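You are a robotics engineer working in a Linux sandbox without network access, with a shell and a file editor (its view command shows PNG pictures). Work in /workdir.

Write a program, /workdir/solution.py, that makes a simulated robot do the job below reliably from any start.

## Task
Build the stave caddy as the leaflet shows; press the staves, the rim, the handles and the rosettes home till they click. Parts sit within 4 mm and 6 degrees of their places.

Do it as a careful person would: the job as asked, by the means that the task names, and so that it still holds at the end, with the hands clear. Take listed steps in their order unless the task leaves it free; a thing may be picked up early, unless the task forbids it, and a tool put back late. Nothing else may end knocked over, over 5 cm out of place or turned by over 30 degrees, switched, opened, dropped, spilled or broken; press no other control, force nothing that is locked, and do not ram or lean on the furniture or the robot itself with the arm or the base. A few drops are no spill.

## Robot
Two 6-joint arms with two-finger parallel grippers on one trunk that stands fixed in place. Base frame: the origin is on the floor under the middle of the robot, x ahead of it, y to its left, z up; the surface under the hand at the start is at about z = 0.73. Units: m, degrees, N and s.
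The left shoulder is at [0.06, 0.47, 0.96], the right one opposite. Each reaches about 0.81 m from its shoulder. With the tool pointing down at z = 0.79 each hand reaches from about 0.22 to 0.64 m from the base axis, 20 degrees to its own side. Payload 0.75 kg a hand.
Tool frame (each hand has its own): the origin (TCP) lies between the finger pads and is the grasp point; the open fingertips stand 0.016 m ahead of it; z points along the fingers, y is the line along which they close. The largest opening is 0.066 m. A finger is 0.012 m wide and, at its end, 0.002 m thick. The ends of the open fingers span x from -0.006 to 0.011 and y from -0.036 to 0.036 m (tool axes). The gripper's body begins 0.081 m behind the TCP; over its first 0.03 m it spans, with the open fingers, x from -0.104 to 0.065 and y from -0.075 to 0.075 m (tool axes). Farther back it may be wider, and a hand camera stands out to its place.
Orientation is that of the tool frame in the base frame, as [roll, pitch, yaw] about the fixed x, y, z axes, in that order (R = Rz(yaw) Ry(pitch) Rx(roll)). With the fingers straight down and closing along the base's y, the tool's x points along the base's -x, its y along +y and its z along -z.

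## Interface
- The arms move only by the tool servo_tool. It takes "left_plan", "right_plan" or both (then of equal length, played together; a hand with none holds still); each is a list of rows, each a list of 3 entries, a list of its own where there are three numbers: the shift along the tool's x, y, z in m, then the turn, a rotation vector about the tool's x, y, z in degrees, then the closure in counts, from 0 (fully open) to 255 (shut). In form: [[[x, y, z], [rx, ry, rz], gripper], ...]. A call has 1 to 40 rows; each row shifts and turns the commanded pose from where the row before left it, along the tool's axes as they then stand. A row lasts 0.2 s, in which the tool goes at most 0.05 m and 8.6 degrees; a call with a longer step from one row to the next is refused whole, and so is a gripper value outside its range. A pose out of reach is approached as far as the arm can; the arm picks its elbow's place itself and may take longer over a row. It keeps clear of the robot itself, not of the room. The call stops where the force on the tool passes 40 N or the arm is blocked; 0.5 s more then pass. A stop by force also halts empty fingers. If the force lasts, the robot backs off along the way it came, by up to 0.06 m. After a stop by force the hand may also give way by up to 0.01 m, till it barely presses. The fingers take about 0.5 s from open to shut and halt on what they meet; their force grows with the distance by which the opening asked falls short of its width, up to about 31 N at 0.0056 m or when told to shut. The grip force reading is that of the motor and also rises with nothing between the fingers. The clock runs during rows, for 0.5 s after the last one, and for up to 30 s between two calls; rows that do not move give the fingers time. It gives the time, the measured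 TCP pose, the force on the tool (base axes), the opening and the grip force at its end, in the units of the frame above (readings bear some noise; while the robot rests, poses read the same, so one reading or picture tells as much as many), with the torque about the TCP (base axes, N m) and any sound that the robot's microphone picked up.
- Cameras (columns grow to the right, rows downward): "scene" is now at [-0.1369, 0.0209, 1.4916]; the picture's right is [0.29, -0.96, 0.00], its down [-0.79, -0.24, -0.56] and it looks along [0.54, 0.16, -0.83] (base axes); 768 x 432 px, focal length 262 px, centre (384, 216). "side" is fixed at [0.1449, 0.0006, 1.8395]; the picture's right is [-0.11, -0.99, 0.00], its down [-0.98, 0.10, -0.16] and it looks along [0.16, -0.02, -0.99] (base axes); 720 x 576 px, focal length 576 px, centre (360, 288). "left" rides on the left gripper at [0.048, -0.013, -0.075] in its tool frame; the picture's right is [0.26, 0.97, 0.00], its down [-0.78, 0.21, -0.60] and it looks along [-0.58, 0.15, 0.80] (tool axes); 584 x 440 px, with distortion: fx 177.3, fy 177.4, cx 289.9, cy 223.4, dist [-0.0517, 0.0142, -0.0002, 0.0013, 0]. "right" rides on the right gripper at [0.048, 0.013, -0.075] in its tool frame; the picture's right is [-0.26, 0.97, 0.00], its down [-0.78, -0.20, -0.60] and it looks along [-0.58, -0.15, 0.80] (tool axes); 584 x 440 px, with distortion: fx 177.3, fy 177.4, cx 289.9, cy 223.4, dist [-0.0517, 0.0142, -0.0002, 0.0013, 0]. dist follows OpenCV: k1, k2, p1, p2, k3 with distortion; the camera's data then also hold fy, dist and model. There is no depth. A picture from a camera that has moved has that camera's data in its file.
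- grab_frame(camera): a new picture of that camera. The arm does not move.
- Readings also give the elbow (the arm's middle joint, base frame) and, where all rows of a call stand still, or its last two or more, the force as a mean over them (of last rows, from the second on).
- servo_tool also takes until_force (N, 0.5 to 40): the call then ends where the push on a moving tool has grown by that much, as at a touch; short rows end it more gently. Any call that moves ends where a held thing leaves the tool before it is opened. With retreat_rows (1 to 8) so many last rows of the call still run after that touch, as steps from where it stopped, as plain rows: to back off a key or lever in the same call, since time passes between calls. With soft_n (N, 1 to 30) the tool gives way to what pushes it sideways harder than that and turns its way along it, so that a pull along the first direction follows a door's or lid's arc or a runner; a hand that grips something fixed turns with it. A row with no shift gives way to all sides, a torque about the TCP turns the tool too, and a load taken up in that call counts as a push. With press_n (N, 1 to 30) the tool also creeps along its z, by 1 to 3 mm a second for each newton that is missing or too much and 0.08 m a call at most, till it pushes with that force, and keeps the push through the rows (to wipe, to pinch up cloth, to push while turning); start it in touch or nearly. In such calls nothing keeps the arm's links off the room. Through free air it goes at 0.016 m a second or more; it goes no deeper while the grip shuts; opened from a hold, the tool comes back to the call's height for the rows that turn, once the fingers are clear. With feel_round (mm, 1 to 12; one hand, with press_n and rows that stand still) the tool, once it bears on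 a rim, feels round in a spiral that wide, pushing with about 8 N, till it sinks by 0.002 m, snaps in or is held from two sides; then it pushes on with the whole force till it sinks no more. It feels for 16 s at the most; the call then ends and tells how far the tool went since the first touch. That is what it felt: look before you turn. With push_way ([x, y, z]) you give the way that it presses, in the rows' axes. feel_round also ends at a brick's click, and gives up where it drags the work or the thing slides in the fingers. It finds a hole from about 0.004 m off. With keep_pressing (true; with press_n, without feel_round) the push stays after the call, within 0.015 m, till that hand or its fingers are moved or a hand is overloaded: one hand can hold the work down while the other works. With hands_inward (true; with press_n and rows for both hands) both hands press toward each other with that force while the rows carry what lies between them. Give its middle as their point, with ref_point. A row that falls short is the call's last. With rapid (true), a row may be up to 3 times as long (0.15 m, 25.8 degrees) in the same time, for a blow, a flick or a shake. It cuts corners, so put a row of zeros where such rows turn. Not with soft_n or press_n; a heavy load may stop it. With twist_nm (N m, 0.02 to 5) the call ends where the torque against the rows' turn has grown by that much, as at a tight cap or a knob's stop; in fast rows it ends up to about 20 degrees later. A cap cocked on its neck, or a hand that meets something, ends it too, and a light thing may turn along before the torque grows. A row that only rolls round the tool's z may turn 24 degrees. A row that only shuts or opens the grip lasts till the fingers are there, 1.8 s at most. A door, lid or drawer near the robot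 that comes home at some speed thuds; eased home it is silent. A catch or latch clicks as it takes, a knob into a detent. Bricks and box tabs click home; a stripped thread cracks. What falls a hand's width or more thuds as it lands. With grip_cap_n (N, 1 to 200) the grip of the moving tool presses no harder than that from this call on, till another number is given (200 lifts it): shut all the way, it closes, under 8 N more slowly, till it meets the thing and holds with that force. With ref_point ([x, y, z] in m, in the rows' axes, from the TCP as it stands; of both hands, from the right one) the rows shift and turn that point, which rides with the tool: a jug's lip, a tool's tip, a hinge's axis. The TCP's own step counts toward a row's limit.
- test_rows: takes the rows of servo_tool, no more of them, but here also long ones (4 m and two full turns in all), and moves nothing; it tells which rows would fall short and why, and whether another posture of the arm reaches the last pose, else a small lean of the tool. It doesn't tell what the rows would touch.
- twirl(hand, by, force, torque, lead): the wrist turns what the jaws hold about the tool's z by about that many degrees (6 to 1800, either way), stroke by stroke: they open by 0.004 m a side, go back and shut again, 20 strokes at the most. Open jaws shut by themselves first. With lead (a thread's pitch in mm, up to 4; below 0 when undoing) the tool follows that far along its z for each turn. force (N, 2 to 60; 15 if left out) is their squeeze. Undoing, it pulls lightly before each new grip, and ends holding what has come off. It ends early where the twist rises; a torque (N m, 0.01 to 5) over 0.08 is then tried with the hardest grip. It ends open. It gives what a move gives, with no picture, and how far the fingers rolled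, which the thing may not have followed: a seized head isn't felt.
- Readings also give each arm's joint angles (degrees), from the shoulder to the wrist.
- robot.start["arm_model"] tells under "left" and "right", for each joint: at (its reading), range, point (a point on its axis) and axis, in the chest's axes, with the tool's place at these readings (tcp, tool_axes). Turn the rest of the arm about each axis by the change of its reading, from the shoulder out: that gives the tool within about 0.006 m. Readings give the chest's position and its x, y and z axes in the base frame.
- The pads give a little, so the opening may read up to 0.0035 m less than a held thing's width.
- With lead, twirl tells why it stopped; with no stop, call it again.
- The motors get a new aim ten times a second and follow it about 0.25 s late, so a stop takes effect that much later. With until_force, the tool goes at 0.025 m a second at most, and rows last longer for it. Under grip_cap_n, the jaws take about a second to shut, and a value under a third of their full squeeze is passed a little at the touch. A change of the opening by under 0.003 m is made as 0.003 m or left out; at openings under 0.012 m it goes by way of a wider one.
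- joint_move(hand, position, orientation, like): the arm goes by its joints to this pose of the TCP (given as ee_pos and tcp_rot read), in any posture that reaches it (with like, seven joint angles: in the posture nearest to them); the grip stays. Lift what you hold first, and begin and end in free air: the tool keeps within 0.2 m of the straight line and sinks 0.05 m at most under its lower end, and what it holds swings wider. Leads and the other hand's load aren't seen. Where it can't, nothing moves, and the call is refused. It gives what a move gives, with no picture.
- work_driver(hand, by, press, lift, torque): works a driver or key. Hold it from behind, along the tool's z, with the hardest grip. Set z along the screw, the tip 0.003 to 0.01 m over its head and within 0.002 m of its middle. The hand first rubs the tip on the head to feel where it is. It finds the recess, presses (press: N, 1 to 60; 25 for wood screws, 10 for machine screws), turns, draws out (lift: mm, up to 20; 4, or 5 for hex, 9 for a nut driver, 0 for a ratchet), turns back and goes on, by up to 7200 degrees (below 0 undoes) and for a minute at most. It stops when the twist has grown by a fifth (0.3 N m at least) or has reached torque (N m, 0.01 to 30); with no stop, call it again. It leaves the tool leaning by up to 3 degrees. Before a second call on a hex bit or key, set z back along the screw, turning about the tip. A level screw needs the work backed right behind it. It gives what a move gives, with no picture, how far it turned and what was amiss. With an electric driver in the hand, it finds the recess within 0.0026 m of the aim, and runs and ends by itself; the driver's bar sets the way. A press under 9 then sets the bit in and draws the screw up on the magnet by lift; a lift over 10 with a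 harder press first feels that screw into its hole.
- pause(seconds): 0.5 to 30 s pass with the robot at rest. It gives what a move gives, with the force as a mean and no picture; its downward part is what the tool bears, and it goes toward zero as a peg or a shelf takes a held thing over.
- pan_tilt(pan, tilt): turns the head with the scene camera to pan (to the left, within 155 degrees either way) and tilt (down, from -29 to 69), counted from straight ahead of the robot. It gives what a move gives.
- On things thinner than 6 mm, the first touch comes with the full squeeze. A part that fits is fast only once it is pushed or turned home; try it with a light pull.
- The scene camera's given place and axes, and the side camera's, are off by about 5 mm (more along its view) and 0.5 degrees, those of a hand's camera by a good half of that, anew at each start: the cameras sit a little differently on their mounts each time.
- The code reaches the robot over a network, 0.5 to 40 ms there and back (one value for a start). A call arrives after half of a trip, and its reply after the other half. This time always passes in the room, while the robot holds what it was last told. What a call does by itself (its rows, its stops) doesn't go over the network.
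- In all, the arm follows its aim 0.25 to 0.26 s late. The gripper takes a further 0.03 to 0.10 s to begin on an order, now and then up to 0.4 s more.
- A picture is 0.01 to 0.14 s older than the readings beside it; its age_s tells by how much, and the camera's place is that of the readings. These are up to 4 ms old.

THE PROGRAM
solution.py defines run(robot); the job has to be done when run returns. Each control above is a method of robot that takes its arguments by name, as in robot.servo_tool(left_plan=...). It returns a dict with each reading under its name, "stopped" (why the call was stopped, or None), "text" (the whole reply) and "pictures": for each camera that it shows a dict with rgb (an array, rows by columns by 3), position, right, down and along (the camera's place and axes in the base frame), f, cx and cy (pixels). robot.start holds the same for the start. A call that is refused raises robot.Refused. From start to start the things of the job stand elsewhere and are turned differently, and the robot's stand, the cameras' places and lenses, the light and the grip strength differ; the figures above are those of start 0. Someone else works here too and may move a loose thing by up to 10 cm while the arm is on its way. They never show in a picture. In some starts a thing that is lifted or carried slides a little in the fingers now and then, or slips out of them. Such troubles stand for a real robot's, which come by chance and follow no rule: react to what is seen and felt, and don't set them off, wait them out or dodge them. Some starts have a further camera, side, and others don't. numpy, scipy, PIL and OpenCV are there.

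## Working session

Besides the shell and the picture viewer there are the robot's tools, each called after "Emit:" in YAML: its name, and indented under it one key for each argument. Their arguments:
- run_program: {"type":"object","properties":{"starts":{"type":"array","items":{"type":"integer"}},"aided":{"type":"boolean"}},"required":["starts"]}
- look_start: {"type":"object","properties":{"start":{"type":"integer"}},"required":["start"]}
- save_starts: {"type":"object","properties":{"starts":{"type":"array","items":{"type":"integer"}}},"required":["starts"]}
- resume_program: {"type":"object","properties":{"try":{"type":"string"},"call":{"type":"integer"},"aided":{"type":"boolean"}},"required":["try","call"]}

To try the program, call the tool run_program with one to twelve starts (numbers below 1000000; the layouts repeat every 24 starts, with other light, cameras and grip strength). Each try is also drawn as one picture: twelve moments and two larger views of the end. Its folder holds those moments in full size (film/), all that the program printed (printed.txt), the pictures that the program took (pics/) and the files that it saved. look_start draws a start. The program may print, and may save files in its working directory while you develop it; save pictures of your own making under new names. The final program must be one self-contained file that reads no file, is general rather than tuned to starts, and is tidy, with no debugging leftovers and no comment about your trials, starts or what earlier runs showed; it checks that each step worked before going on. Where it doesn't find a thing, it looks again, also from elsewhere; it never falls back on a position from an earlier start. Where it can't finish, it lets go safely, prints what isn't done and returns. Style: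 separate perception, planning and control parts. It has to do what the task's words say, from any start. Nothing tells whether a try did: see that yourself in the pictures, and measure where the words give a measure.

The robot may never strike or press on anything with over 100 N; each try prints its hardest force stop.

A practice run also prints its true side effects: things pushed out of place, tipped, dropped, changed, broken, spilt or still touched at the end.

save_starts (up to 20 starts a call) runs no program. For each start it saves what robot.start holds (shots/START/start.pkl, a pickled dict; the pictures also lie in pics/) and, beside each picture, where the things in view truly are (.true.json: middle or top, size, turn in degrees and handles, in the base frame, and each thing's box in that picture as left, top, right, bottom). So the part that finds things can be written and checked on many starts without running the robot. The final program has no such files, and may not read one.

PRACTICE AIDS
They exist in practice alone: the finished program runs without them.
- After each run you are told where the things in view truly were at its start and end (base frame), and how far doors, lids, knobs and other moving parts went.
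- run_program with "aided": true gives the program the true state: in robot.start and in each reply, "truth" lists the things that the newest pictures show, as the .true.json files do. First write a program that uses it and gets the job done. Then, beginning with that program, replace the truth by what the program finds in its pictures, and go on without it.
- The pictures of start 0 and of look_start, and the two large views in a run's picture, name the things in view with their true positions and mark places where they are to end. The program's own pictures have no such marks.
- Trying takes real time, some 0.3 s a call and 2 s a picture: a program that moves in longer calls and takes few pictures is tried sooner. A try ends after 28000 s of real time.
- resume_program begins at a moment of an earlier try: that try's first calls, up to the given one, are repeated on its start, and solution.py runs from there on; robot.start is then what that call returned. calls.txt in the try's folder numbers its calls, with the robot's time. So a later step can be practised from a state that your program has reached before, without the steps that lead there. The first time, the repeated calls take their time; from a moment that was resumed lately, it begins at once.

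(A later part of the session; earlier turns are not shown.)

```bash
cd /workdir/dev && cat src/80_steps.py
```

```text
# ======================================================================================
# The job: its steps
# ======================================================================================

TCP = np.zeros(3)
TRIES = 6
TRIAL_SHIFTS = [(0, 0), (-2, 0), (2, 0), (0, 2), (0, -2), (-4, 0), (4, 0)]


class Job(Scout):
    def persist(self, arm, take, put, sits):
        """Takes a part and puts it in its place, again and again until it sits there."""
        for self.tries in range(TRIES):
            try:
                if not arm.holds:
                    take(arm)
                put(arm)
            except Trouble as trouble:
                note("TROUBLE", trouble)
                self.back_off(arm)
            if not arm.holds and sits(arm):
                return
        raise Trouble("it does not come to sit right")

    def back_off(self, arm):
        """Takes the hand straight up, with empty fingers a little apart."""
        arm.relax()
        if not arm.holds:
            arm.grip(min(arm.width + 8 * MM, OPEN))
        arm.rise(max(self.crossing(arm) - arm.target[2, 3], 0), stride=0.02)

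    def feel_in(self, arm, tool, point, depth):
        """Pushes the load into its hole from a pose at the mouth, until it has sunk by depth;
        where it will not go, tries round about. Returns the pose from which it went in."""
        mouth = apply(tool, point)
        outward = unit((mouth - arm.chain.shoulder) * [1, 1, 0])
        for ahead, aside in TRIAL_SHIFTS:
            aim = shifted(tool, (ahead * outward + aside * np.cross(UP, outward)) * MM)
            arm.settle(shifted(aim, 4 * MM * UP), point, within=0.6 * MM)
            before = arm.at(point) - apply(aim, point)
            arm.move(shifted(aim, -3 * MM * UP), stride=0.003, free=False)
            middle = arm.at(point) - mouth
            clicked = arm.press(aim, point, 6, mouth[2] - depth)
            note("try", ahead, aside, before / MM, middle / MM, (arm.at(point) - mouth) / MM, arm.force)
            if clicked or arm.at(point)[2] < mouth[2] - depth:
                return aim
        raise Trouble("it does not find its hole")

    def push_home(self, arm, tool, point, depth, opening):
        """Feels the load into its holes, from a pose at their mouths, presses it home and lets go."""
        clicks = arm.clicks
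        tool = self.feel_in(arm, tool, point, depth)
        self.clicked = arm.clicks > clicks or arm.press(tool, point, 16, apply(tool, point)[2] - 0.018)
        arm.grip(opening)

    def tap_home(self, arm, point, place, blocks, give):
        """Sets the shut fingertips on a point, draws it over its place and presses.

        Returns whether it clicked, and whether it bore the fingertips to the end.
        """
        tool, tip = tapping_pose(arm.chain, point, blocks)
        arm.travel(shifted(tool, 6 * MM * UP), max(tool[2, 3] + 0.02, arm.target[2, 3]), 0)
        arm.settle(shifted(tool, 4 * MM * UP), tip, within=MM)
        arm.move(shifted(tool, -3 * MM * UP), stride=0.003, free=False)
        arm.bear(tool, tip, 5)
        clicked = arm.press(shifted(tool, place - point), tip, 31, point[2] - give)
        bore = arm.at(tip)[2] > point[2] - give
        arm.rise(0.025)
        return clicked, bore

    # The base

    def centre_base(self):
        """Hauls the base to where both arms reach it well."""
        spot, far = work_spot(*sight_room([view for _, view in self.table_views], self.places["base"]), self.places["base"])
        note("spot", spot[:2, 3], far[:2, 3])
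        arm = self.right
        for _ in range(8):
            self.seek_caddy(arm)
            base = self.places["base"]
            turn = wrap(yaw_of(spot) - yaw_of(base), 180)
            way, detour = (np.linalg.norm((end - base)[:2, 3]) for end in (spot, far))
            note("base", base[:2, 3], yaw_of(base))
            if way < 0.015 and abs(turn) < 18:
                break
            end, way = (far, detour) if abs(turn) > 20 + way / 0.0015 and way < detour else (spot, way)
            end = flat_pose(*end[:3, 3], yaw_of(base) + np.sign(turn) * min(abs(turn), 10 + way / 0.0015))
            other = self.left if arm is self.right else self.right
            if plan_haul(other.chain, base, end)[0] > plan_haul(arm.chain, base, end)[0] + 0.1:
                self.park(arm)
                arm = other
                continue
            try:
                self.haul(arm, base, end)
            except Trouble as trouble:
                note("TROUBLE", trouble)
            arm.relax()
            arm.rise(0.04)
            arm.closure = 0
        self.park(self.left)

    def haul(self, arm, start, end):
        merit, grip, width = plan_haul(arm.chain, start, end)
        note("haul", arm.name, width, merit, tilt_of(grip))
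        corner = lowest_corner(30)
        arm.travel(shifted(start @ grip, 6 * MM * UP), 0.85, width)
        arm.settle(shifted(start @ grip, 6 * MM * UP), corner, within=1.2 * MM)
        arm.move(shifted(start @ grip, -3 * MM * UP), stride=0.004, free=False)
        arm.bear(start @ grip, corner, 8)
        depth = arm.at(corner)[2]
        note("depth", (depth - BASE_TOP) / MM)
        if depth < BASE_TOP - 0.011:
            raise Trouble("the fingertips have missed the base")
        distance, angle = gap(start, end)
        count = int(max(distance / 0.018, angle / 8)) + 1
        for share in np.r_[np.arange(1, count + 1) / count, 1]:
            arm.bear(blend(start, end, share) @ grip, corner, 8)
            self.places["base"] = levelled(arm.tool @ inverse(grip), BASE_TOP)
            if arm.at(corner)[2] > depth + 3.5 * MM:
                raise Trouble("the fingertips have come out of the holes")

    # The pad

    def lay_pad(self):
        self.seek_caddy(self.right)
        self.persist(self.right, self.take_pad, self.put_pad, self.pad_sits)

    def take_pad(self, arm):
        pad = self.seek_pad()
        blocks = self.tray_blocks() + [Block(self.places["rim"], BASE_HALF, self.places["rim"][2, 3])]
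        easy, grip, pad, _ = best_transfer(arm.chain, pad_grips(), OPEN, (either_way(pad), blocks, 0.06),
                                           (either_way(self.places["base"]), [], 0.06))
        note("pad grip", pad[:3, 3] / MM, easy, 180 - tilt_of(grip), grip[:3, 3] / MM)
        arm.travel(shifted(pad @ grip, 0.045 * UP), SAFE_HEIGHT, OPEN)
        pads = find_pads(arm.look(), pad[:2, 3], 0.08, pad[2, 3])
        if not pads or gap(turned_like(pads[0], pad), pad)[0] > 0.015:
            raise Trouble("the pad is no longer where it was")
        pad = turned_like(pads[0], pad)
        arm.move(shifted(pad @ grip, 0.018 * UP))
        arm.settle(shifted(pad @ grip, 0.018 * UP))
        arm.move(pad @ grip, stride=0.008)
        held = inverse(pad) @ arm.tool
        arm.grip(0.052)
        note("pad width", arm.width, (held - grip)[:3, 3] / MM)
        if not arm.holds:
            raise Trouble("the pad is not in the fingers")
        arm.load, arm.load_bodies = inverse(shifted(grip, (held - grip)[:3, 3] * [1, 0, 1])), [PAD_BODY]
        arm.taken_at = pad @ grip
        arm.rise(0.02)

    def put_pad(self, arm):
        base = self.places["base"]
        self.seek_caddy(arm)
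        if gap(base, self.places["base"])[0] > 6 * MM:
            base = self.places["base"]
        tool = easiest(arm.chain, [place @ inverse(arm.load) for place in either_way(base)], arm.width)
        arm.travel(shifted(tool, 5 * MM * UP), BASE_TOP + 0.06)
        arm.settle(shifted(tool, 5 * MM * UP))
        arm.move(shifted(tool, -0.5 * MM * UP), stride=0.003, free=False)
        arm.grip(OPEN)
        arm.rise(0.03)

    def pad_sits(self, arm):
        view, base = self.seek_caddy(arm), self.places["base"]
        for pad in find_pads(view, base[:2, 3], 0.15, BASE_TOP)[:1]:
            self.places["pad"] = pad
            distance, angle = gap(turned_like(pad, base), base)
            note("pad on base", distance / MM, angle)
            return max(distance / MM, angle) < 2 + 0.25 * self.tries
        return False

    # The staves

    def set_staves(self):
        arm = self.right
        while not self.standing.all():
            holes = apply(self.places["base"], STAVE_HOLES)
            self.hole = np.where(self.standing, 0, np.linalg.norm(holes - arm.chain.shoulder, axis=1)).argmax()
            self.clicked = False
            self.persist(arm, self.take_stave, self.put_stave, self.stave_sits)
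            checkpoint(self, "stave")

    def stave_top(self):
        return apply(self.places["base"], STAVE_HOLES[self.hole] + (STAVE_TOP - BASE_TOP) * UP)

    def take_stave(self, arm):
        if not self.racked.any():
            raise Trouble("no stave is left")
        slot = np.flatnonzero(self.racked)[0]
        foot = apply(self.places["rack"], RACK_PLACES[slot])
        blocks = self.tray_blocks(without=slot)
        easy, (pick, _) = stave_grip(arm.chain, [(foot + STAVE_LENGTH * UP, 0.026, blocks, 0.11),
                                                 (self.stave_top(), 0.02, self.stave_blocks(), 0.11)])
        note("stave", slot, "hole", self.hole, easy, 180 - tilt_of(pick))
        arm.travel(shifted(pick, 0.035 * UP), self.floor, 0.04)
        rack, backing, each = fit_rack(arm.look(), self.places["rack"], self.racked)
        seen = apply(rack, RACK_PLACES[slot])
        note("racked", (seen - foot) / MM, backing, each[slot])
        if backing < 0.35:
            self.seek_rack()
            raise Trouble("the stave rack is no longer where it was")
        self.places["rack"], self.racked[slot] = rack, False
        self.close_on(arm, pose(seen), shifted(pick, -foot), 0.026, 0.012, [STAVE_BODY])
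        arm.rise(0.025)

    def put_stave(self, arm):
        rotation = holding_pose(arm.chain, self.stave_top(), arm.load, self.stave_blocks())[:3, :3]

        def upright(foot):
            return grip_at(foot, turn_onto(rotation @ arm.load[:3, 2], UP) @ rotation, arm.load[:3, 3])

        arm.travel(upright(apply(self.places["base"], (0, 0, 0.1))), self.crossing(arm))
        view = arm.look()
        self.confirm_caddy(arm, arm.past_load(view))
        arm.travel(upright(apply(self.places["base"], (0, 0, 0.028))), arm.target[2, 3])
        close = arm.look()
        stave, backing = sight_held_stave([view, close], arm.tool, arm.tool @ arm.load)
        note("held", apply(inverse(arm.tool), stave[:3, 3]) / MM - arm.load[:3, 3] / MM, tilt_of(stave), backing)
        if backing < 0.35:
            raise Trouble("the stave is not to be seen in the fingers")
        arm.load = inverse(arm.tool) @ stave
        self.confirm_caddy(arm, arm.past_load(close))
        hole, foot = apply(self.places["base"], STAVE_HOLES[self.hole]), arm.load[:3, 3]
        arm.move(upright(hole + 0.028 * UP), upright(hole + 0.004 * UP))
        self.push_home(arm, upright(hole), foot, 6.5 * MM, 0.02)
        arm.rise(0.035)

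    def stave_sits(self, arm):
        """Whether a stave stands in the hole; one that has not clicked yet is pressed home."""
        firm = 0
        for _ in range(TRIES):
            if self.clicked or firm == 2:
                self.standing[self.hole] = True
                return True
            arm.closure = 0
            view = self.seek_caddy(arm)
            if self.marks[self.hole] > 0.85:
                return False
            _, top, backing = sight_loose_stave(view, self.stave_top() - (STAVE_LENGTH - MM) * UP)
            note("in hole?", (top - self.stave_top()) / MM, backing, self.marks[self.hole])
            self.clicked, bore = self.tap_home(arm, top, self.stave_top(), self.stave_blocks(), 6 * MM)
            firm += bore
            note("tapped", self.clicked, bore)
        raise Trouble("a stave cannot be pressed home")

    # The bands

    def slip_on_bands(self):
        self.park(self.right)
        while self.layers < len(BANDS):
            self.colour = list(BANDS)[self.layers]
            self.persist(self.left, self.take_band, self.put_band, self.band_sits)
            self.layers += 1
            checkpoint(self, "band")
        self.park(self.left)

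    def band_places(self, depth):
        """The poses of a band whose underside is so far below the staves' tops."""
        return either_way(levelled(self.places["base"], STAVE_TOP - depth))

    def take_band(self, arm):
        band = self.seek_band(self.colour)
        easy, grip, band, _ = best_transfer(arm.chain, band_grips(), 0.022, (either_way(band), self.band_blocks(), 0.1),
                                            (self.band_places(0.006), self.stave_blocks(), 0.04))
        note("band grip", band[:3, 3] / MM, tilt_of(band), easy, 180 - tilt_of(grip), grip[:3, 3] / MM)
        arm.travel(shifted(band @ grip, 0.07 * UP), SAFE_HEIGHT, 0.04)
        seen, backing = fit_band([arm.look().shrunk(2)], band, (6, 6, 2, 0.3, 0.3, 3))
        note("band again", (seen - band)[:3, 3] / MM, backing)
        if backing < 0.4:
            raise Trouble("the band is no longer where it was")
        self.close_on(arm, seen, grip, 0.022, 0.016, BAND_BODY, 4)
        self.lift_clear(arm)

    def close_on(self, arm, part, grip, width, depth, bodies, newtons=200):
        """Comes down on a part by this depth, with the fingers so far apart, and grips it."""
        tool = part @ grip
        arm.closure = closure_for(width)
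        arm.move(shifted(tool, depth * UP), stride=0.02)
        arm.settle(shifted(tool, depth * UP), within=1.2 * MM, tries=3)
        arm.move(tool, stride=0.008)
        miss = apply(inverse(tool), arm.at(TCP))
        arm.grip(0, newtons)
        note("closed", arm.width, miss / MM)
        if not arm.holds:
            raise Trouble("it is not in the fingers")
        arm.load, arm.load_bodies, arm.taken_at = inverse(grip @ pose(miss * [1, 0, 1])), bodies, tool

    def put_back(self, arm):
        """Sets the load down where it was taken."""
        above = shifted(arm.taken_at, (max(PLATFORM_EDGE + 0.1 - arm.taken_at[0, 3], 0), 0, 0.04))
        arm.travel(above, self.crossing(arm))
        arm.move(shifted(arm.taken_at, 0.02 * UP), shifted(arm.taken_at, MM * UP), stride=0.008, free=False)
        arm.grip(min(arm.width + 0.016, OPEN))
        arm.rise(0.04)

    def lift_clear(self, arm):
        """Lifts the load off the tray and, where the robot's platform stands out over it, draws it forward."""
        arm.rise(0.03)
        nearest = apply(arm.tool @ arm.load, np.vstack(arm.load_bodies))[:, 0].min()
        if nearest < PLATFORM_EDGE + 0.015:
            arm.move(shifted(arm.target, (PLATFORM_EDGE + 0.02 - nearest, 0, 0)), stride=0.015)

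    def hover(self, arm, places, blocks=()):
        """Holds the load at the easiest of these poses and takes a picture."""
        tool = easiest(arm.chain, [place @ inverse(arm.load) for place in places], arm.width, blocks, 0.02)
        arm.travel(tool, max(tool[2, 3], self.crossing(arm)))
        return arm.look()

    def confirm_caddy(self, arm, view):
        if not self.spot_caddy(view):
            self.seek_caddy(arm)
            raise Trouble("the base is no longer where it was")

    def put_band(self, arm):
        """A grip squashes a band. So its gripped wall is set on the staves and the fingers are only loosened:
        the band springs back, tips level in them, and can be drawn over the staves."""
        view = self.hover(arm, self.band_places(-0.022))
        load, squashed, backing = sight_held_band(view, arm.tool, arm.load)
        if backing < 0.45:
            self.put_back(arm)
            raise Trouble("the band is not to be seen in the fingers")
        self.confirm_caddy(arm, view.behind([apply(arm.tool @ squashed, bar) for bar in BAND_BODY]))
        band = min(self.band_places(0), key=lambda place: gap(place, arm.tool @ load)[1])

        def wall_at(out, up):
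            return band @ pose((0, out, up), spin(0, -9)) @ pose((0, -BAND_HALF[1], 0)) @ inverse(load)

        arm.move(wall_at(0.039, 0.008))
        arm.settle(wall_at(0.039, 0.006), within=0.8 * MM)
        arm.move(wall_at(0.039, -0.001), stride=0.004, free=False)
        note("set", apply(inverse(wall_at(0.039, 0)), arm.at(TCP)) / MM)
        arm.grip(arm.width + 3.2 * MM)
        arm.move(wall_at(0.0475, 0), wall_at(0.0475, -0.004), stride=0.003, free=False)
        arm.grip(0.015)
        arm.rise(0.05)

    def band_sits(self, arm):
        arm.closure = 0
        view = self.seek_caddy(arm)
        place = levelled(self.places["base"], self.layer_height())
        band, backing = fit_band([view], place, (2, 2, 5, 3, 3, 2))
        colour, share = band_colour(view, band)
        note("band on", (band - place)[:3, 3] / MM, tilt_of(band), backing, colour, share)
        return backing > 0.45 and colour == self.colour and share > 0.55 and gap(band, place)[0] < 6 * MM and tilt_of(band) < 5
```

```bash
cd /workdir/dev && cat src/00_head.py src/05_kit.py src/20_view.py
```

```text
"""Builds the stave caddy: pad, ten staves, four bands, rim, two handles and two rosettes.

Sections: geometry, kit and robot data, perception, control, planning, the job.
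Lengths are in metres, angles in degrees, poses are 4 x 4 matrices in the base frame.
"""
import contextlib
import copy
import functools
import itertools

import cv2
import numpy as np
from scipy import ndimage
from scipy.optimize import least_squares
from scipy.spatial.transform import Rotation

MM = 0.001
UP = np.array([0.0, 0.0, 1.0])


def note(*words):
    pass


class Trouble(Exception):
    """A step has not worked out."""


# ======================================================================================
# Geometry
# ======================================================================================

def spin(axis, angle):
    """Rotation matrix about the x (0), y (1) or z (2) axis."""
    c, s = np.cos(np.radians(angle)), np.sin(np.radians(angle))
    i, j = (axis + 1) % 3, (axis + 2) % 3
    m = np.eye(3)
    m[i, i], m[i, j], m[j, i], m[j, j] = c, -s, s, c
    return m


def from_rotvec(vector):
    return cv2.Rodrigues(np.radians(np.asarray(vector, float)))[0]


def to_rotvec(matrix):
    return Rotation.from_matrix(matrix).as_rotvec(degrees=True)


def turn_onto(a, b):
    """The shortest rotation that takes one direction to another."""
    axis = np.cross(a, b)
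    return from_rotvec(unit(axis) * np.degrees(np.arctan2(np.linalg.norm(axis), np.dot(a, b))))


def pose(position=(0, 0, 0), rotation=np.eye(3)):
    m = np.eye(4)
    m[:3, :3], m[:3, 3] = rotation, position
    return m


def flat_pose(x, y, z, yaw):
    return pose((x, y, z), spin(2, yaw))


def inverse(m):
    return pose(-m[:3, :3].T @ m[:3, 3], m[:3, :3].T)


def apply(m, points):
    return np.asarray(points, float) @ m[:3, :3].T + m[:3, 3]


def shifted(m, shift):
    return pose(m[:3, 3] + shift, m[:3, :3])


def nudged(m, change):
    """The pose shifted (mm) along and turned about its own axes."""
    return m @ pose(np.asarray(change[:3]) * MM, from_rotvec(change[3:]))


def blend(a, b, share):
    turn = from_rotvec(share * to_rotvec(a[:3, :3].T @ b[:3, :3]))
    return pose(a[:3, 3] + share * (b[:3, 3] - a[:3, 3]), a[:3, :3] @ turn)


def gap(a, b):
    """Distance and angle between two poses."""
    return np.linalg.norm(a[:3, 3] - b[:3, 3]), np.linalg.norm(to_rotvec(a[:3, :3].T @ b[:3, :3]))


def unit(v):
    v = np.asarray(v, float)
    return v / np.maximum(np.linalg.norm(v, axis=-1, keepdims=True), 1e-12)


def bearing(v):
    return np.degrees(np.arctan2(v[1], v[0]))


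def heading(angle):
    return spin(2, angle)[:, 0]


def yaw_of(m):
    return bearing(m[:3, 0])


def tilt_of(m):
    return np.degrees(np.arccos(np.clip(m[2, 2], -1, 1)))


def wrap(angle, period=360.0):
    return (angle + period / 2) % period - period / 2


def hand_down(yaw, lean=0.0, lean_to=None):
    """Tool rotation with the camera facing along yaw and the fingers leaning towards lean_to."""
    across = heading((yaw if lean_to is None else lean_to) - 90)
    return from_rotvec(lean * across) @ spin(2, yaw) @ np.diag([-1.0, 1.0, -1.0])


# ======================================================================================
# The kit, as the leaflet shows it
# ======================================================================================

def rectangle(x, y, z=0.0):
    return np.array([(x, y, z), (-x, y, z), (-x, -y, z), (x, -y, z)], float) * MM


def cuboid(x, y, low, high, middle=(0, 0)):
    return np.vstack([rectangle(x, y, low), rectangle(x, y, high)]) + np.array([*middle, 0]) * MM


def frame(x, y, inner_x, inner_y, height):
    """The corners of a frame's four bars."""
    return [bar for side in (-1, 1) for bar in (cuboid(x, (y - inner_y) / 2, 0, height, (0, side * (y + inner_y) / 2)),
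                                                cuboid((x - inner_x) / 2, y, 0, height, (side * (x + inner_x) / 2, 0)))]


TABLE, TRAY = 0.730, 0.738
BASE_HALF, BASE_TOP = (68 * MM, 52 * MM), 0.748
STAVE_HOLES = np.vstack([rectangle(36, 38), rectangle(54, 18), rectangle(0, 38)[::2]])
HOLE_RADIUS, HOLE_DEPTH = 4.65 * MM, 12 * MM
PAD_HALF, PAD_THICKNESS, PAD_ROUNDING = (46 * MM, 29 * MM), 14 * MM, 2.5 * MM
PAD_BODY = cuboid(46, 29, 0, 13)
STAVE_LENGTH, STAVE_RADIUS, STAVE_END_RADIUS, STAVE_TAPER = 96 * MM, 4.5 * MM, 3 * MM, 3 * MM
STAVE_TOP = BASE_TOP - HOLE_DEPTH + STAVE_LENGTH
STAVE_BODY = cuboid(7, 7, -2, 96)
# The bands from the lowest up, each with its look: the logarithms of red / green, blue / green and green.
BANDS = {"black": (0.1, 0.0, 4.2), "cream": (0.06, -0.08, 5.4), "pink": (0.37, 0.0, 5.05), "brown": (0.31, -0.35, 4.95)}
BAND_HALF, BAND_CORNER, BAND_WALL, BAND_HEIGHT = (64 * MM, 48 * MM), 12 * MM, 7 * MM, 18 * MM
BAND_BODY = frame(68, 52, 60, 44, 18)
HANDLE_HOLES = rectangle(54, 34)
ROSETTE_HOLES = rectangle(18, 38)[1::2]
RIM_HOLES = np.vstack([STAVE_HOLES, HANDLE_HOLES, ROSETTE_HOLES])
RIM_THICKNESS, RIM_WINDOW = 12 * MM, (44.5 * MM, 29.5 * MM)
RIM_BODY = [bar - RIM_THICKNESS * UP for bar in frame(68, 52, 44, 29, 12)]
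HANDLE_CORNERS = np.array([(39.8, 0, 3.3), (30.8, 0, 39), (-30.8, 0, 39), (-39.8, 0, 3.3)]) * MM
HANDLE_RADIUS, HANDLE_PEG, HANDLE_TOP = 4.2 * MM, 9 * MM, 43 * MM
HANDLE_BODY = np.vstack([rectangle(46, 6, -2), rectangle(36, 6, 45)])
HANDLE_SEATS = [flat_pose(x * MM, 0, 0, 90) for x in (54, -54)]
# A rosette's heights are counted from the end of its pin.
ROSETTE_RADIUS, ROSETTE_PIN, ROSETTE_FACE = 15 * MM, 10 * MM, 18 * MM
HEART_RADIUS, HEART_TOP = 7.1 * MM, 22 * MM
ROSETTE_BODY = cuboid(16, 16, 10, 23)

# The right tray's fixed racks, in the frame of the stave rack.
RACK_PLACES = np.array([(x, y, 0) for x in (-22.5, 22.5) for y in (100, 50, 0, -50, -100)]) * MM
HANDLE_RACK, ROSETTE_RACK = flat_pose(-0.103, 0.082, 0, 0), flat_pose(-0.114, -0.0675, 0, 0)
HANDLE_SLOTS = [HANDLE_RACK @ flat_pose(0, y * MM, 12 * MM, 0) for y in (28, -28)]
RACK_HEIGHT, RACK_HOLE_RADIUS, TRAY_MIDDLE = 14 * MM, 5.1 * MM, (-0.116, 0, 0)

# ======================================================================================
# Perception: pictures
# ======================================================================================

class View:
    """A picture with its lens and the pose of its camera."""

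    def __init__(self, picture, camera=None, joints=None, width=None):
        self.rgb = np.asarray(picture["rgb"], np.float32)
        self.focal = np.array([picture["f"], picture.get("fy", picture["f"])], float)
        self.centre = np.array([picture["cx"], picture["cy"]], float)
        self.dist = np.array(picture.get("dist", np.zeros(5)), float)
        if camera is None:
            axes = np.column_stack([picture["right"], picture["down"], picture["along"]])
            camera = pose(picture["position"], Rotation.from_matrix(axes).as_matrix())
        self.camera, self.joints, self.width = camera, joints, width
        self.free = np.ones(self.rgb.shape[:2], np.float32)
        self.cache = {}

    @property
    def eye(self):
        return self.camera[:3, 3]

    def project(self, points, camera=None):
        camera = self.camera if camera is None else camera
        p = (np.asarray(points) - camera[:3, 3]) @ camera[:3, :3]
        depth = np.maximum(p[..., 2], 1e-4)
        x, y = p[..., 0] / depth, p[..., 1] / depth
        k1, k2, p1, p2, _ = self.dist
        r2 = np.minimum(x * x + y * y, 6.0)
        k = 1 + k1 * r2 + k2 * r2 * r2
        u = x * k + 2 * p1 * x * y + p2 * (r2 + 2 * x * x)
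        v = y * k + p1 * (r2 + 2 * y * y) + 2 * p2 * x * y
        return np.stack([u, v], -1) * self.focal + self.centre

    def rays(self, pixels):
        matrix = np.array([[self.focal[0], 0, self.centre[0]], [0, self.focal[1], self.centre[1]], [0, 0, 1]])
        pixels = np.asarray(pixels, float)
        flat = cv2.undistortPoints(pixels.reshape(-1, 1, 2), matrix, self.dist)[:, 0]
        rays = unit(np.column_stack([flat, np.ones(len(flat))])) @ self.camera[:3, :3].T
        return rays.reshape(pixels.shape[:-1] + (3,))

    def on_level(self, pixels, z):
        """The points at height z that these pixels show."""
        rays = self.rays(pixels)
        return self.eye + rays * ((z - self.eye[2]) / np.minimum(rays[..., 2], -1e-3))[..., None]

    def read(self, pixels, image=None):
        """Values of the picture, or of another layer of it, between the pixels; zero outside."""
        pixels = np.asarray(pixels)
        count = pixels.size // 2
        flat = np.zeros((-(-count // 1024) * 1024, 2), np.float32)
        flat[:count] = np.clip(pixels.reshape(-1, 2), -1e4, 1e4)
        image = self.rgb if image is None else image
        values = cv2.remap(image, flat.reshape(-1, 1024, 2), None, cv2.INTER_LINEAR)
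        return values.reshape((-1,) + image.shape[2:])[:count].reshape(pixels.shape[:-1] + image.shape[2:])

    def shows(self, points):
        """Which points lie in the picture and clear of the fingers."""
        return self.read(self.project(points), self.free) > 0.99

    def hide(self, corners, camera=None):
        """Marks what a convex body with these corners hides; its part behind the lens is cut off."""
        camera = self.camera if camera is None else camera
        depth = (corners - camera[:3, 3]) @ camera[:3, 2] - 2 * MM
        cuts = [corners[a] + (corners[b] - corners[a]) * depth[a] / (depth[a] - depth[b])
                for a in np.flatnonzero(depth > 0) for b in np.flatnonzero(depth <= 0)]
        if depth.max() > 0:
            pixels = self.project(np.vstack([corners[depth > 0], *cuts]), camera)
            cv2.fillConvexPoly(self.free, cv2.convexHull(np.round(pixels).astype(np.int32)), 0)

    def shrunk(self, factor):
        """A coarser copy of the view, in which the grain of a near thing no longer shows."""
        view = copy.copy(self)
        view.rgb, view.free = (cv2.resize(layer, None, fx=1 / factor, fy=1 / factor, interpolation=cv2.INTER_AREA)
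                               for layer in (self.rgb, self.free))
        view.focal, view.centre, view.cache = self.focal / factor, (self.centre + 0.5) / factor - 0.5, {}
        return view

    def riding_with(self, other):
        """A copy of the view for looking at what is held: nothing is hidden, and its camera is where the other's is."""
        view = copy.copy(self)
        view.free, view.camera = np.ones_like(self.free), other.camera
        return view

    def behind(self, bodies):
        """A copy of the view in which these convex bodies hide what lies behind them."""
        view = copy.copy(self)
        view.free = self.free.copy()
        for corners in bodies:
            view.hide(corners)
        return view


def gauss_newton(residuals, start, rounds=6, step=1e-3):
    """Least squares for small, well-scaled problems."""
    x = np.array(start, float)
    for _ in range(rounds):
        r = residuals(x)
        jacobian = np.column_stack([(residuals(x + step * e) - r) / step for e in np.eye(len(x))])
        change = np.linalg.lstsq(jacobian, -r, rcond=None)[0]
        x += change
        if np.abs(change).max() < 2e-3:
            break
    return x


def soften(errors, scale):
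    """Errors in units of scale, with the large ones made to count little."""
    e = errors / scale
    return np.sign(e) * 2 * np.sqrt(np.log1p(e * e / 4))


# ======================================================================================
# Perception: the hand's own fingers
# ======================================================================================

# Outline edges of the finger on the tool's +y side, from its inner face (mm), the side on
# which the background lies, and the number of points to check on each.
FINGER_EDGES = [((9.36, 5.30, 9.38), (16.54, 20.48, -26.12), 1, 12),
                ((2.68, 0.08, 16.89), (-2.10, 0.08, 16.43), -1, 5),
                ((-5.12, 0.93, 7.83), (-23.49, 6.00, -43.57), -1, 14)]
FINGER_HULLS = [[(7.5, 0, 18), (7.5, 3, 18), (-6, 0, 18), (-6, 3, 18), (18, 23, -28), (18, 4, -28),
                 (-30, 6, -58), (-30, 30, -58)],
                [(19, 4, -28), (19, 24, -28), (25, 6, -37), (25, 28, -37), (27, 6, -48), (27, 30, -48),
                 (-30, 6, -58), (-30, 45, -58), (25, 6, -68), (25, 45, -68)]]
MOUNT_SPREAD = np.array([3.0, 3.0, 3.0, 0.3, 0.3, 0.3])


def finger_outline(view, mount, shifts=np.zeros(3)):
    """Pixels on the outline of both fingers, and the normals that point to the background."""
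    pixels, normals = [], []
    for side in (-1, 1):
        for a, b, outward, count in FINGER_EDGES:
            points = (np.linspace(a, b, count) * MM + [0, view.width / 2, 0]) * [1, side, 1]
            u = view.project(points - shifts[..., None, :], mount)
            t = unit(np.gradient(u, axis=-2))
            pixels.append(u)
            normals.append(t[..., ::-1] * [1, -1] * outward * side)
    return np.concatenate(pixels, -2), np.concatenate(normals, -2)


def mask_fingers(view, mount):
    """Marks what the fingers and the gripper's body hide."""
    for side, hull in itertools.product((-1, 1), FINGER_HULLS):
        view.hide((np.array(hull) * MM + [0, view.width / 2, 0]) * [1, side, 1], mount)
    view.free[345:] = 0
    view.free = cv2.erode(view.free, np.ones((3, 3), np.uint8))


def sight_fingers(chain, views):
    """The mount error that the open fingers show, and their measured outline."""
    view = views[0]
    light = np.mean([v.rgb.max(2) for v in views], axis=0)
    shifts = np.array(list(itertools.product(range(-11, 12), repeat=3)), float)
    u, n = finger_outline(view, chain.nominal_mount, shifts * MM)
    outside = np.minimum(view.read(u + 1.5 * n, light), view.read(u + 5 * n, light))
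    scores = np.clip(outside - view.read(u - 1.5 * n, light), -60, 90).sum(1)
    fits = []
    for _ in range(4):
        best = shifts[scores.argmax()]
        scores[np.linalg.norm(shifts - best, axis=1) < 4] = -np.inf
        error = np.r_[best, 0, 0, 0]
        for reach in (2.5, 1.5, 1.0):
            outline = trace_fingers(view, chain.mount(error), light, reach)
            error = gauss_newton(lambda e: np.r_[finger_errors(chain, outline, e), e / MOUNT_SPREAD], error, 3)
        close = np.abs(finger_errors(chain, outline, error)) < 1.5
        fits.append((outline[2][close].sum(), error, outline))
    return max(fits, key=lambda f: f[0])[1:]


def trace_fingers(view, mount, light, reach):
    """The dark-to-light edges next to the expected outline, and a weight for each."""
    u, n = finger_outline(view, mount)
    steps = np.arange(-reach - 2, reach + 2.01, 0.25)
    profiles = view.read(u[:, None] + n[:, None] * steps[:, None], light)
    first = (profiles[:, 12:-4] - profiles[:, 4:-12]).argmax(1)
    windows = np.array([p[k:k + 17] for p, k in zip(profiles, first)])
    low, high = windows[:, :2].mean(1), windows[:, -2:].mean(1)
    share = np.clip((high[:, None] - windows) / np.maximum(high - low, 1)[:, None], 0, 1)
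    edge = u + n * (steps[first] + 0.25 * (share.sum(1) - 0.5))[:, None]
    return view, edge, np.clip((high - low - 25) / 40, 0, 1)


def finger_errors(chain, outline, mount_error):
    view, edge, weight = outline
    u, n = finger_outline(view, chain.mount(mount_error))
    return soften(((edge - u) * n).sum(1), 0.25) * weight
```

```bash
cd /workdir/dev && cat src/70_job.py src/82_top.py src/90_run.py
```

```text
# ======================================================================================
# The job: what is known of the table, and finding things on it
# ======================================================================================

# Distance, turn, lean and side lean of the views in which an arm learns its offsets.
LEARNING_VIEWS = [(0.22, 0, 0, 0), (0.21, -45, 10, 0), (0.21, 0, 10, -22), (0.21, 45, 10, 0), (0.21, 0, 10, 22),
                  (0.24, 0, 35, 0), (0.28, 20, 0, 0)]
PLATE_HEIGHTS = {"base": BASE_TOP, "rim": TRAY + RIM_THICKNESS}
MIDDLE_SPOTS = [(0.44, 0.0), (0.32, 0.0), (0.55, 0.0), (0.44, 0.12), (0.44, -0.12)]
LEFT_SPOTS = [(0.43, 0.28), (0.33, 0.22), (0.53, 0.2), (0.56, 0.38), (0.33, 0.4), (0.25, 0.28), (0.45, 0.48), (0.62, 0.28)]
RIGHT_SPOTS = [(0.33, -0.22), (0.25, -0.25), (0.43, -0.25), (0.33, -0.4), (0.45, -0.42), (0.23, -0.42), (0.33, -0.1),
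               (0.55, -0.3), (0.55, -0.48), (0.33, -0.58)]


class Scout:
    """Looks for the parts with the hands' cameras and remembers where they are."""

    def __init__(self, robot):
        self.left, self.right = Arm(robot, "left"), Arm(robot, "right")
        self.records, self.outlines, self.table_views = [], {}, []
        self.places, self.rosettes = {}, []
        self.looks, self.layers, self.rimmed, self.handles = 0, 0, False, []
        self.floor, self.on_rim = SAFE_HEIGHT, []
        self.standing = np.zeros(len(STAVE_HOLES), bool)
        self.racked = np.ones(len(RACK_PLACES), bool)

    def home(self, arm):
        return pose((0.33, -0.36 * arm.chain.side, 1.0), hand_down(20 * arm.chain.side))

    def park(self, arm):
        if gap(arm.target, self.home(arm))[0] > 0.02:
            arm.travel(self.home(arm), 0.94)

    def look_at(self, arm, target, *how):
        """Pictures the target; None if the arm cannot get such a view."""
        floor = self.crossing(arm)
        tool = viewpoint(arm.chain, np.asarray(target, float), *how, floor=floor)
        if tool is None:
            return None
        arm.travel(tool, floor)
        return arm.past_load(arm.look())

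    def crossing(self, arm):
        """The height at which a hand, with what it holds, clears all that is on the table."""
        return max(self.floor, self.floor - FINGERTIP - 5 * MM + arm.overhang())

    def sweep(self, arm, spots):
        """Overviews of these spots of the table, one after the other."""
        for (x, y), turn in zip(spots, itertools.cycle((0, -30, 25))):
            view = self.look_at(arm, (x, y, TRAY), 0.3, turn)
            if view is not None:
                yield view, (x, y)

    def near(self, arm, place, spots):
        """Views of a place: two close ones, then overviews about it and of other spots."""
        for _ in range(2):
            self.looks += 1
            turn = (0, 30, -30)[self.looks % 3]
            view = self.look_at(arm, place - (0, 0.12 * arm.chain.side * arm.holds, 0), 0.22, turn)
            if view is not None:
                yield view, place[:2]
        around = [place[:2] + shift for shift in ((0, 0), (0.08, 0), (0, 0.1), (0, -0.1))]
        yield from self.sweep(arm, around + spots)

    def learn(self, arm, name, spots, views):
        """Finds a plate and pictures it from several sides, for the arm's calibration."""
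        z, taken = PLATE_HEIGHTS[name], []
        for view, _ in self.sweep(arm, spots):
            taken.append(view)
            sighting = sight_plates(view, z).get(name)
            if sighting:
                break
        else:
            raise Trouble("the %s is not to be seen" % name)
        self.records.append((arm.chain, name, z, sighting))
        for how in views:
            view = self.look_at(arm, sighting.plate[:3, 3], *how)
            if view is not None:
                taken.append(view)
                found = sight_plates(view, z).get(name)
                if found:
                    sighting = found
                    self.records.append((arm.chain, name, z, found))
        if arm.chain not in self.outlines:
            arm.chain.mount_error, self.outlines[arm.chain] = sight_fingers(arm.chain, taken)
        plates = calibrate(self.records, self.outlines)
        for (_, kind, height, _), plate in zip(self.records, plates):
            self.places[kind] = levelled(plate, height)
        self.table_views += [(arm.chain, view) for view in taken]
        for chain, view in self.table_views:
            view.camera = chain.true_pose(view.joints) @ chain.mount()

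    def get_ready(self):
        """Calibrates both arms on the base and the rim, and finds the stave rack."""
        for arm in (self.left, self.right):
            arm.jump(self.home(arm))
        self.learn(self.left, "base", MIDDLE_SPOTS, LEARNING_VIEWS)
        self.park(self.left)
        self.learn(self.right, "base", [self.places["base"][:2, 3]] + MIDDLE_SPOTS, LEARNING_VIEWS)
        self.learn(self.right, "rim", RIGHT_SPOTS, LEARNING_VIEWS[:4])
        self.seek_rack()
        for _, view in self.table_views[-4:]:
            self.note_rosettes(view)

    def seek_rack(self):
        """Finds the stave rack, starting behind the rim."""
        for spot in [self.places["rim"][:2, 3] + (0.2, -0.07), (0.5, -0.3), (0.6, -0.3), (0.5, -0.4), (0.5, -0.2)]:
            views = [self.look_at(self.right, (*spot, 0.78), 0.24, turn, 15) for turn in (-25, 25)]
            views = [view for view in views if view is not None]
            if views:
                rack, scores = find_rack(views, spot)
                note("rack", rack[:2, 3], scores)
                if np.median(scores) > 0.15:
                    self.places["rack"] = rack
                    self.note_rosettes(views[0])
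                    return
        raise Trouble("the staves are not to be seen")

    def note_rosettes(self, view):
        """Notes the rosettes that a view shows on or about the right tray, and returns them."""
        seen = find_rosettes(view, apply(self.places["rack"], TRAY_MIDDLE), 0.26, TRAY)
        self.rosettes = seen + [old for old in self.rosettes if all(gap(old, new)[0] > 0.02 for new in seen)]
        return seen

    def layer_height(self, more=0):
        return BASE_TOP + (self.layers + more) * BAND_HEIGHT

    def rim_seat(self, above=0.0):
        return levelled(self.places["base"], STAVE_TOP + above)

    def caddy_guesses(self, view):
        """Poses at which the view may show the base, beginning with the known one."""
        known = self.places["base"]
        yield known
        if self.rimmed:
            yield from rim_guesses(view, known[:2, 3], 0.22, STAVE_TOP)
        yield from find_pads(view, known[:2, 3], 0.2, BASE_TOP)
        if self.layers:
            yield from band_guesses(view, known[:2, 3], 0.25, self.layer_height(-1))
        sighting = sight_plates(view, BASE_TOP, least=7).get("base")
        if sighting:
            yield sighting.plate

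    def spot_caddy(self, view):
        """Notes the base's pose if the view shows it; returns whether it does."""
        known, fits = self.places["base"], []
        for guess in self.caddy_guesses(view):
            guess = turned_like(levelled(guess, BASE_TOP), known)
            if self.rimmed:
                rim = levelled(guess, STAVE_TOP)
                hidden = view.behind([apply(rim, body) for body in self.on_rim])
                fits.append((*fit_rim(hidden, rim, (5, 5, 1.5, 0.3, 0.3, 3)), None))
            else:
                fits.append(fit_caddy(view, guess, self.standing, self.layers))
            if fits[-1][1] > 0.7:
                break
        place, backing, each = max(fits, key=lambda fit: fit[1])
        note("caddy", (place - known)[:3, 3] / MM, wrap(yaw_of(place) - yaw_of(known)), [f[1] for f in fits], each)
        if backing > 0.5:
            self.places["base"], self.marks = levelled(place, BASE_TOP), each
        return backing > 0.5

    def seek_caddy(self, arm):
        """Finds the base where it was, or else near by; returns the view that shows it."""
        middle = self.places["base"][:3, 3] + 0.06 * self.rimmed * UP
        for view, _ in self.near(arm, middle, MIDDLE_SPOTS):
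            if self.spot_caddy(view):
                return view
        raise Trouble("the base is not to be seen")

    def seek_pad(self):
        """Finds the pad in two views that agree, and notes the rosettes that they show."""
        arm = self.right
        start = self.places["pad"] if "pad" in self.places else self.places["rack"] @ flat_pose(-0.2, -0.09, 0, 0)
        for view, spot in self.near(arm, start[:3, 3], RIGHT_SPOTS + MIDDLE_SPOTS):
            for pad in find_pads(view, spot, 0.25, TRAY, ANY_LEVEL):
                second = self.look_at(arm, pad[:3, 3], 0.19, -25)
                for again in find_pads(second, pad[:2, 3], 0.1, pad[2, 3], ANY_LEVEL) if second else []:
                    if np.linalg.norm((again - pad)[:2, 3]) < 0.012:
                        self.places["pad"] = fit_pad([view, second], again, ANY_LEVEL)[0]
                        self.note_rosettes(view)
                        return self.places["pad"]
        raise Trouble("the pad is not to be seen")

    def seek_band(self, colour):
        """Finds a band in two views that agree, and notes the other bands that they show."""
        arm = self.left
        start = self.places[colour][:3, 3] if colour in self.places else np.array([*LEFT_SPOTS[0], TRAY])
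        for view, spot in self.near(arm, start, LEFT_SPOTS + MIDDLE_SPOTS):
            found = find_bands(view, spot, 0.28, TRAY)
            self.places.update(found)
            if colour in found:
                band = found[colour]
                second = self.look_at(arm, band[:3, 3], 0.22, -25)
                again = find_bands(second, band[:2, 3], 0.28, band[2, 3]) if second else {}
                self.places.update(again)
                if colour in again and np.linalg.norm((again[colour] - band)[:2, 3]) < 0.012:
                    self.places[colour] = fit_band([view, second], again[colour], (8, 8, 8, 0.1, 0.1, 8))[0]
                    return self.places[colour]
        raise Trouble("the %s band is not to be seen" % colour)

    def seek_rim(self):
        for view, _ in self.near(self.right, self.places["rim"][:3, 3], RIGHT_SPOTS + MIDDLE_SPOTS):
            sighting = sight_plates(view, PLATE_HEIGHTS["rim"]).get("rim")
            if sighting:
                self.places["rim"] = levelled(sighting.plate, sighting.plate[2, 3])
                return self.places["rim"]
        raise Trouble("the rim is not to be seen")

    def seek_handle(self):
        """Finds a handle in its rack."""
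        slots = [self.places["rack"] @ slot for slot in HANDLE_SLOTS]
        for view, _ in self.near(self.right, (self.places["rack"] @ HANDLE_RACK)[:3, 3], []):
            self.note_rosettes(view)
            for slot in slots:
                note("handle?", handle_shows(view, slot))
                if handle_shows(view, slot) > 0.5:
                    return slot
        raise Trouble("no handle is to be seen")

    def seek_rosette(self):
        """Finds a loose rosette in two views that agree."""
        arm = self.right
        start = self.rosettes[0][:3, 3] if self.rosettes else apply(self.places["rack"], TRAY_MIDDLE)
        for view, _ in self.near(arm, start, RIGHT_SPOTS + MIDDLE_SPOTS):
            for rosette in self.note_rosettes(view):
                second = self.look_at(arm, rosette[:3, 3], 0.2, -30, 15)
                for again in find_rosettes(second, rosette[:2, 3], 0.04, TRAY) if second else []:
                    place, backing = fit_rosette([view, second], again, (4, 4, 6))
                    note("rosette", place[:3, 3] / MM, backing)
                    if backing > 0.45 and place[2, 3] < TRAY + 0.025:
                        self.rosettes = [other for other in self.rosettes if gap(other, place)[0] > 0.025]
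                        return place
        raise Trouble("no rosette is to be seen")

    def band_blocks(self):
        """The bands that wait for their turn."""
        return [Block(self.places[colour], np.add(BAND_HALF, BAND_WALL / 2), TRAY + BAND_HEIGHT, BAND_CORNER, BAND_WALL)
                for colour in list(BANDS)[self.layers + 1:] if colour in self.places]

    def tray_blocks(self, without=None):
        """What stands on the right tray, but for the stave in one slot."""
        rack = self.places["rack"]
        blocks = [Block(rack, (0.035, 0.112), TRAY + RACK_HEIGHT), Block(rack @ ROSETTE_RACK, (0.012, 0.045), TRAY + 0.014),
                  Block(rack @ HANDLE_RACK, (0.047, 0.039), TRAY + (0.013 if len(self.handles) == 2 else 0.055))]
        blocks += [post(apply(rack, RACK_PLACES[slot]), STAVE_RADIUS, TRAY + STAVE_LENGTH)
                   for slot in np.flatnonzero(self.racked) if slot != without]
        return blocks + [post(rosette[:3, 3], ROSETTE_RADIUS, rosette[2, 3] + HEART_TOP) for rosette in self.rosettes]

    def caddy_blocks(self):
        """The caddy with its rim, and its handles."""
        rim = self.rim_seat()
        return [Block(rim, (0.072, 0.056), STAVE_TOP - 0.008)] + [Block(rim @ seat, (0.04, 0.005), STAVE_TOP + HANDLE_TOP)
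                                                                  for seat in self.handles]

    def stave_blocks(self):
        return [post(hole, STAVE_RADIUS, STAVE_TOP) for hole in apply(self.places["base"], STAVE_HOLES[self.standing])]

    # The rim

    def fit_on_rim(self):
        self.clicked = False
        self.persist(self.right, self.take_rim, self.put_rim, self.rim_sits)
        self.rimmed = True

    def take_rim(self, arm):
        rim = self.seek_rim()
        easy, grip, rim, _ = best_transfer(arm.chain, rim_grips(), 0.04, (either_way(rim), self.tray_blocks(), 0.1),
                                           (either_way(self.rim_seat()), [], 0.05))
        note("rim grip", rim[:3, 3] / MM, easy, 180 - tilt_of(grip), grip[:3, 3] / MM)
        arm.travel(shifted(rim @ grip, 0.05 * UP), self.floor, 0.05)
        seen, backing = fit_rim(arm.look(), rim, (6, 6, 3, 1, 1, 3))
        note("rim again", (seen - rim)[:3, 3] / MM, tilt_of(seen), backing)
        if backing < 0.5:
            raise Trouble("the rim is no longer where it was")
        self.close_on(arm, seen, grip, 0.04, 0.014, RIM_BODY)
        self.lift_clear(arm)

    def put_rim(self, arm):
        hand = inverse(arm.load)
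        aside = pose((-0.04 * np.sign(hand[0, 0]), -0.085 * np.sign(hand[1, 3]), 0))
        seat = easiest(arm.chain, [seat @ hand for seat in either_way(self.rim_seat())], arm.width) @ arm.load
        view = self.hover(arm, [shifted(seat, 0.04 * UP) @ aside])
        load, backing = fit_load(view, arm.tool, arm.load, rim_outline)
        if backing < 0.5:
            self.put_back(arm)
            raise Trouble("the rim is not to be seen in the fingers")
        arm.load = load
        self.confirm_caddy(arm, arm.past_load(view))
        tool = turned_like(self.rim_seat(RIM_THICKNESS), seat) @ inverse(load)
        arm.move(shifted(tool, 0.025 * UP), shifted(tool, 0.005 * UP))
        self.push_home(arm, tool, load[:3, 3], 5 * MM, 0.036)
        arm.rise(0.035)

    def rim_sits(self, arm):
        """Whether the rim is on the staves; if it has not clicked yet, both fingertips press it home."""
        for _ in range(3):
            arm.closure = 0
            view = self.look_at(arm, self.rim_seat()[:3, 3], 0.16)
            guesses = [self.rim_seat(), self.rim_seat(6 * MM)] + rim_guesses(view, self.rim_seat()[:2, 3], 0.2, STAVE_TOP)
            rim, backing = max((fit_rim(view, guess, (4, 4, 4, 2, 2, 2)) for guess in guesses), key=lambda fit: fit[1])
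            note("rim on", (rim - self.rim_seat())[:3, 3] / MM, tilt_of(rim), backing, self.clicked)
            if backing < 0.6 or rim[2, 3] > STAVE_TOP + 9 * MM or tilt_of(rim) > 5:
                return False
            self.places["base"] = turned_like(levelled(rim, BASE_TOP), self.places["base"])
            if self.clicked:
                return True
            plans = [(grip_at(rim[:3, 3], rim[:3, :3] @ hand_down(yaw, lean), lowest_corner(lean)), lean)
                     for yaw in (0, 180) for lean in range(-24, 41, 8)]
            tool, lean = max(plans, key=lambda plan: ease(arm.chain, plan[0], OPEN, lift=0.03) - abs(plan[1]) / 100)
            arm.travel(shifted(tool, 8 * MM * UP), self.floor, OPEN)
            arm.settle(shifted(tool, 6 * MM * UP), lowest_corner(lean), within=MM)
            arm.move(shifted(tool, -2 * MM * UP), stride=0.003, free=False)
            self.clicked = arm.press(tool, lowest_corner(lean), 31, STAVE_TOP - 6 * MM)
            arm.rise(0.03)
        return self.clicked

    # The handles

    def fit_on_handles(self):
        for self.seat in sorted(HANDLE_SEATS, key=lambda seat: -(self.rim_seat() @ seat)[0, 3]):
            self.clicked = False
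            self.persist(self.right, self.take_handle, self.put_handle, self.handle_sits)
            self.handles.append(self.seat)
            self.on_rim.append(apply(self.seat, HANDLE_BODY))
            checkpoint(self, "handle")

    def take_handle(self, arm):
        handle = self.seek_handle()
        easy, grip, handle, _ = best_transfer(arm.chain, handle_grips(), 0.03, (either_way(handle), [], 0.06),
                                              (either_way(self.rim_seat() @ self.seat), [], 0.06))
        note("handle grip", easy, 180 - tilt_of(grip))
        arm.travel(shifted(handle @ grip, 0.055 * UP), self.floor, 0.03)
        self.close_on(arm, handle, grip, 0.03, 0.045, [HANDLE_BODY])
        arm.rise(0.025)

    def put_handle(self, arm):
        self.floor = TOP_HEIGHT
        view = self.hover(arm, either_way(self.rim_seat(0.06) @ self.seat))
        self.confirm_caddy(arm, arm.past_load(view))
        hovering = arm.tool @ arm.load
        arm.move(turned_like(self.rim_seat(0.06) @ self.seat, hovering) @ inverse(arm.load))
        arm.move(turned_like(self.rim_seat(0.02) @ self.seat, hovering) @ inverse(arm.load))
        close = arm.look()
        self.spot_caddy(arm.past_load(close))
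        arm.load = sight_held_handle([view, close], arm.tool, arm.load)
        tool = turned_like(self.rim_seat(HANDLE_PEG) @ self.seat, hovering) @ inverse(arm.load)
        self.push_home(arm, tool, arm.load[:3, 3], 5 * MM, 0.026)
        arm.rise(0.055)

    def handle_sits(self, arm):
        """Whether a handle stands in its holes; one that has not clicked yet is pressed home."""
        for _ in range(3):
            arm.closure = 0
            view = self.seek_caddy(arm)
            seat = self.rim_seat() @ self.seat
            shares = [handle_shows(view, shifted(seat, above * UP)) for above in (0, 5 * MM)]
            note("handle on", shares, self.clicked)
            if self.clicked or max(shares) < 0.4:
                break
            top = apply(seat, (HANDLE_TOP + 4 * MM) * UP)
            self.clicked, _ = self.tap_home(arm, top, top, self.caddy_blocks(), 9 * MM)
        return self.clicked

    # The rosettes

    def fit_on_rosettes(self):
        for self.hole in ROSETTE_HOLES:
            self.clicked = False
            self.persist(self.right, self.take_rosette, self.put_rosette, self.rosette_sits)
            self.on_rim.append(ROSETTE_BODY + self.hole - ROSETTE_PIN * UP)
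            checkpoint(self, "rosette")

    def rosette_place(self, above):
        """The pose of a rosette whose pin ends so far above the mouth of its hole."""
        return self.rim_seat(above) @ pose(self.hole)

    def take_rosette(self, arm):
        rosette = self.seek_rosette()
        easy, grip, rosette, _ = best_transfer(arm.chain, rosette_grips(), 0.042,
                                               (any_way(rosette), self.tray_blocks() + self.caddy_blocks(), 0.06),
                                               (any_way(self.rosette_place(-ROSETTE_PIN)), self.caddy_blocks(), 0.06))
        note("rosette grip", easy, 180 - tilt_of(grip))
        arm.travel(shifted(rosette @ grip, 0.035 * UP), self.floor, 0.05)
        seen = find_rosettes(arm.look(), rosette[:2, 3], 0.035, rosette[2, 3])
        note("rosette again", [(s - rosette)[:3, 3] / MM for s in seen])
        if not seen or gap(seen[0], rosette)[0] > 0.012:
            raise Trouble("the rosette is no longer where it was")
        self.close_on(arm, pose(seen[0][:3, 3], rosette[:3, :3]), grip, 0.042, 0.014, [ROSETTE_BODY])
        arm.rise(0.03)

    def put_rosette(self, arm):
        tools = [place @ inverse(arm.load) for place in any_way(self.rosette_place(-ROSETTE_PIN))]
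        rotation = easiest(arm.chain, tools, 0.04, self.caddy_blocks())[:3, :3]

        def held_at(above):
            return grip_at(self.rosette_place(above)[:3, 3], rotation, arm.load[:3, 3])

        arm.travel(held_at(0.05), self.crossing(arm))
        self.confirm_caddy(arm, arm.past_load(arm.look()))
        arm.move(held_at(0.05), held_at(0.012))
        view = arm.look()
        self.spot_caddy(arm.past_load(view))
        arm.load, _ = sight_held_rosette(view, arm.tool, arm.load)
        self.push_home(arm, held_at(0), arm.load[:3, 3], 4.5 * MM, 0.04)
        arm.rise(0.03)

    def rosette_sits(self, arm):
        """Whether a rosette is in its hole; one that has not clicked yet is pressed home."""
        for _ in range(3):
            arm.closure = 0
            view = self.seek_caddy(arm)
            seat = self.rosette_place(-ROSETTE_PIN)
            seen = find_rosettes(view, seat[:2, 3], 0.03, seat[2, 3])
            note("rosette on", [(s - seat)[:3, 3] / MM for s in seen], self.clicked)
            if self.clicked or not seen:
                break
            top = apply(seat, (HEART_TOP + 3 * MM) * UP)
            self.clicked, _ = self.tap_home(arm, top, top, self.caddy_blocks(), 9 * MM)
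        return self.clicked

    def withdraw(self):
        """Sets down what is still held and takes both hands clear."""
        for arm, step in itertools.product((self.left, self.right), (self.back_off, self.put_back, self.park)):
            if step != self.put_back or arm.holds:
                with contextlib.suppress(Trouble, arm.robot.Refused):
                    step(arm)


def run(robot):
    job = Job(robot)
    steps = [("finding the kit", job.get_ready), ("bringing the base within reach", job.centre_base), ("the pad", job.lay_pad),
             ("the staves", job.set_staves), ("the bands", job.slip_on_bands), ("the rim", job.fit_on_rim),
             ("the handles", job.fit_on_handles), ("the rosettes", job.fit_on_rosettes)]
    for done, (name, step) in enumerate(steps):
        try:
            step()
        except (Trouble, robot.Refused) as trouble:
            print("Stopped, as %s. Not done: %s." % (trouble, ", ".join(name for name, _ in steps[done:])))
            break
    else:
        print("The caddy is built.")
    job.withdraw()
```

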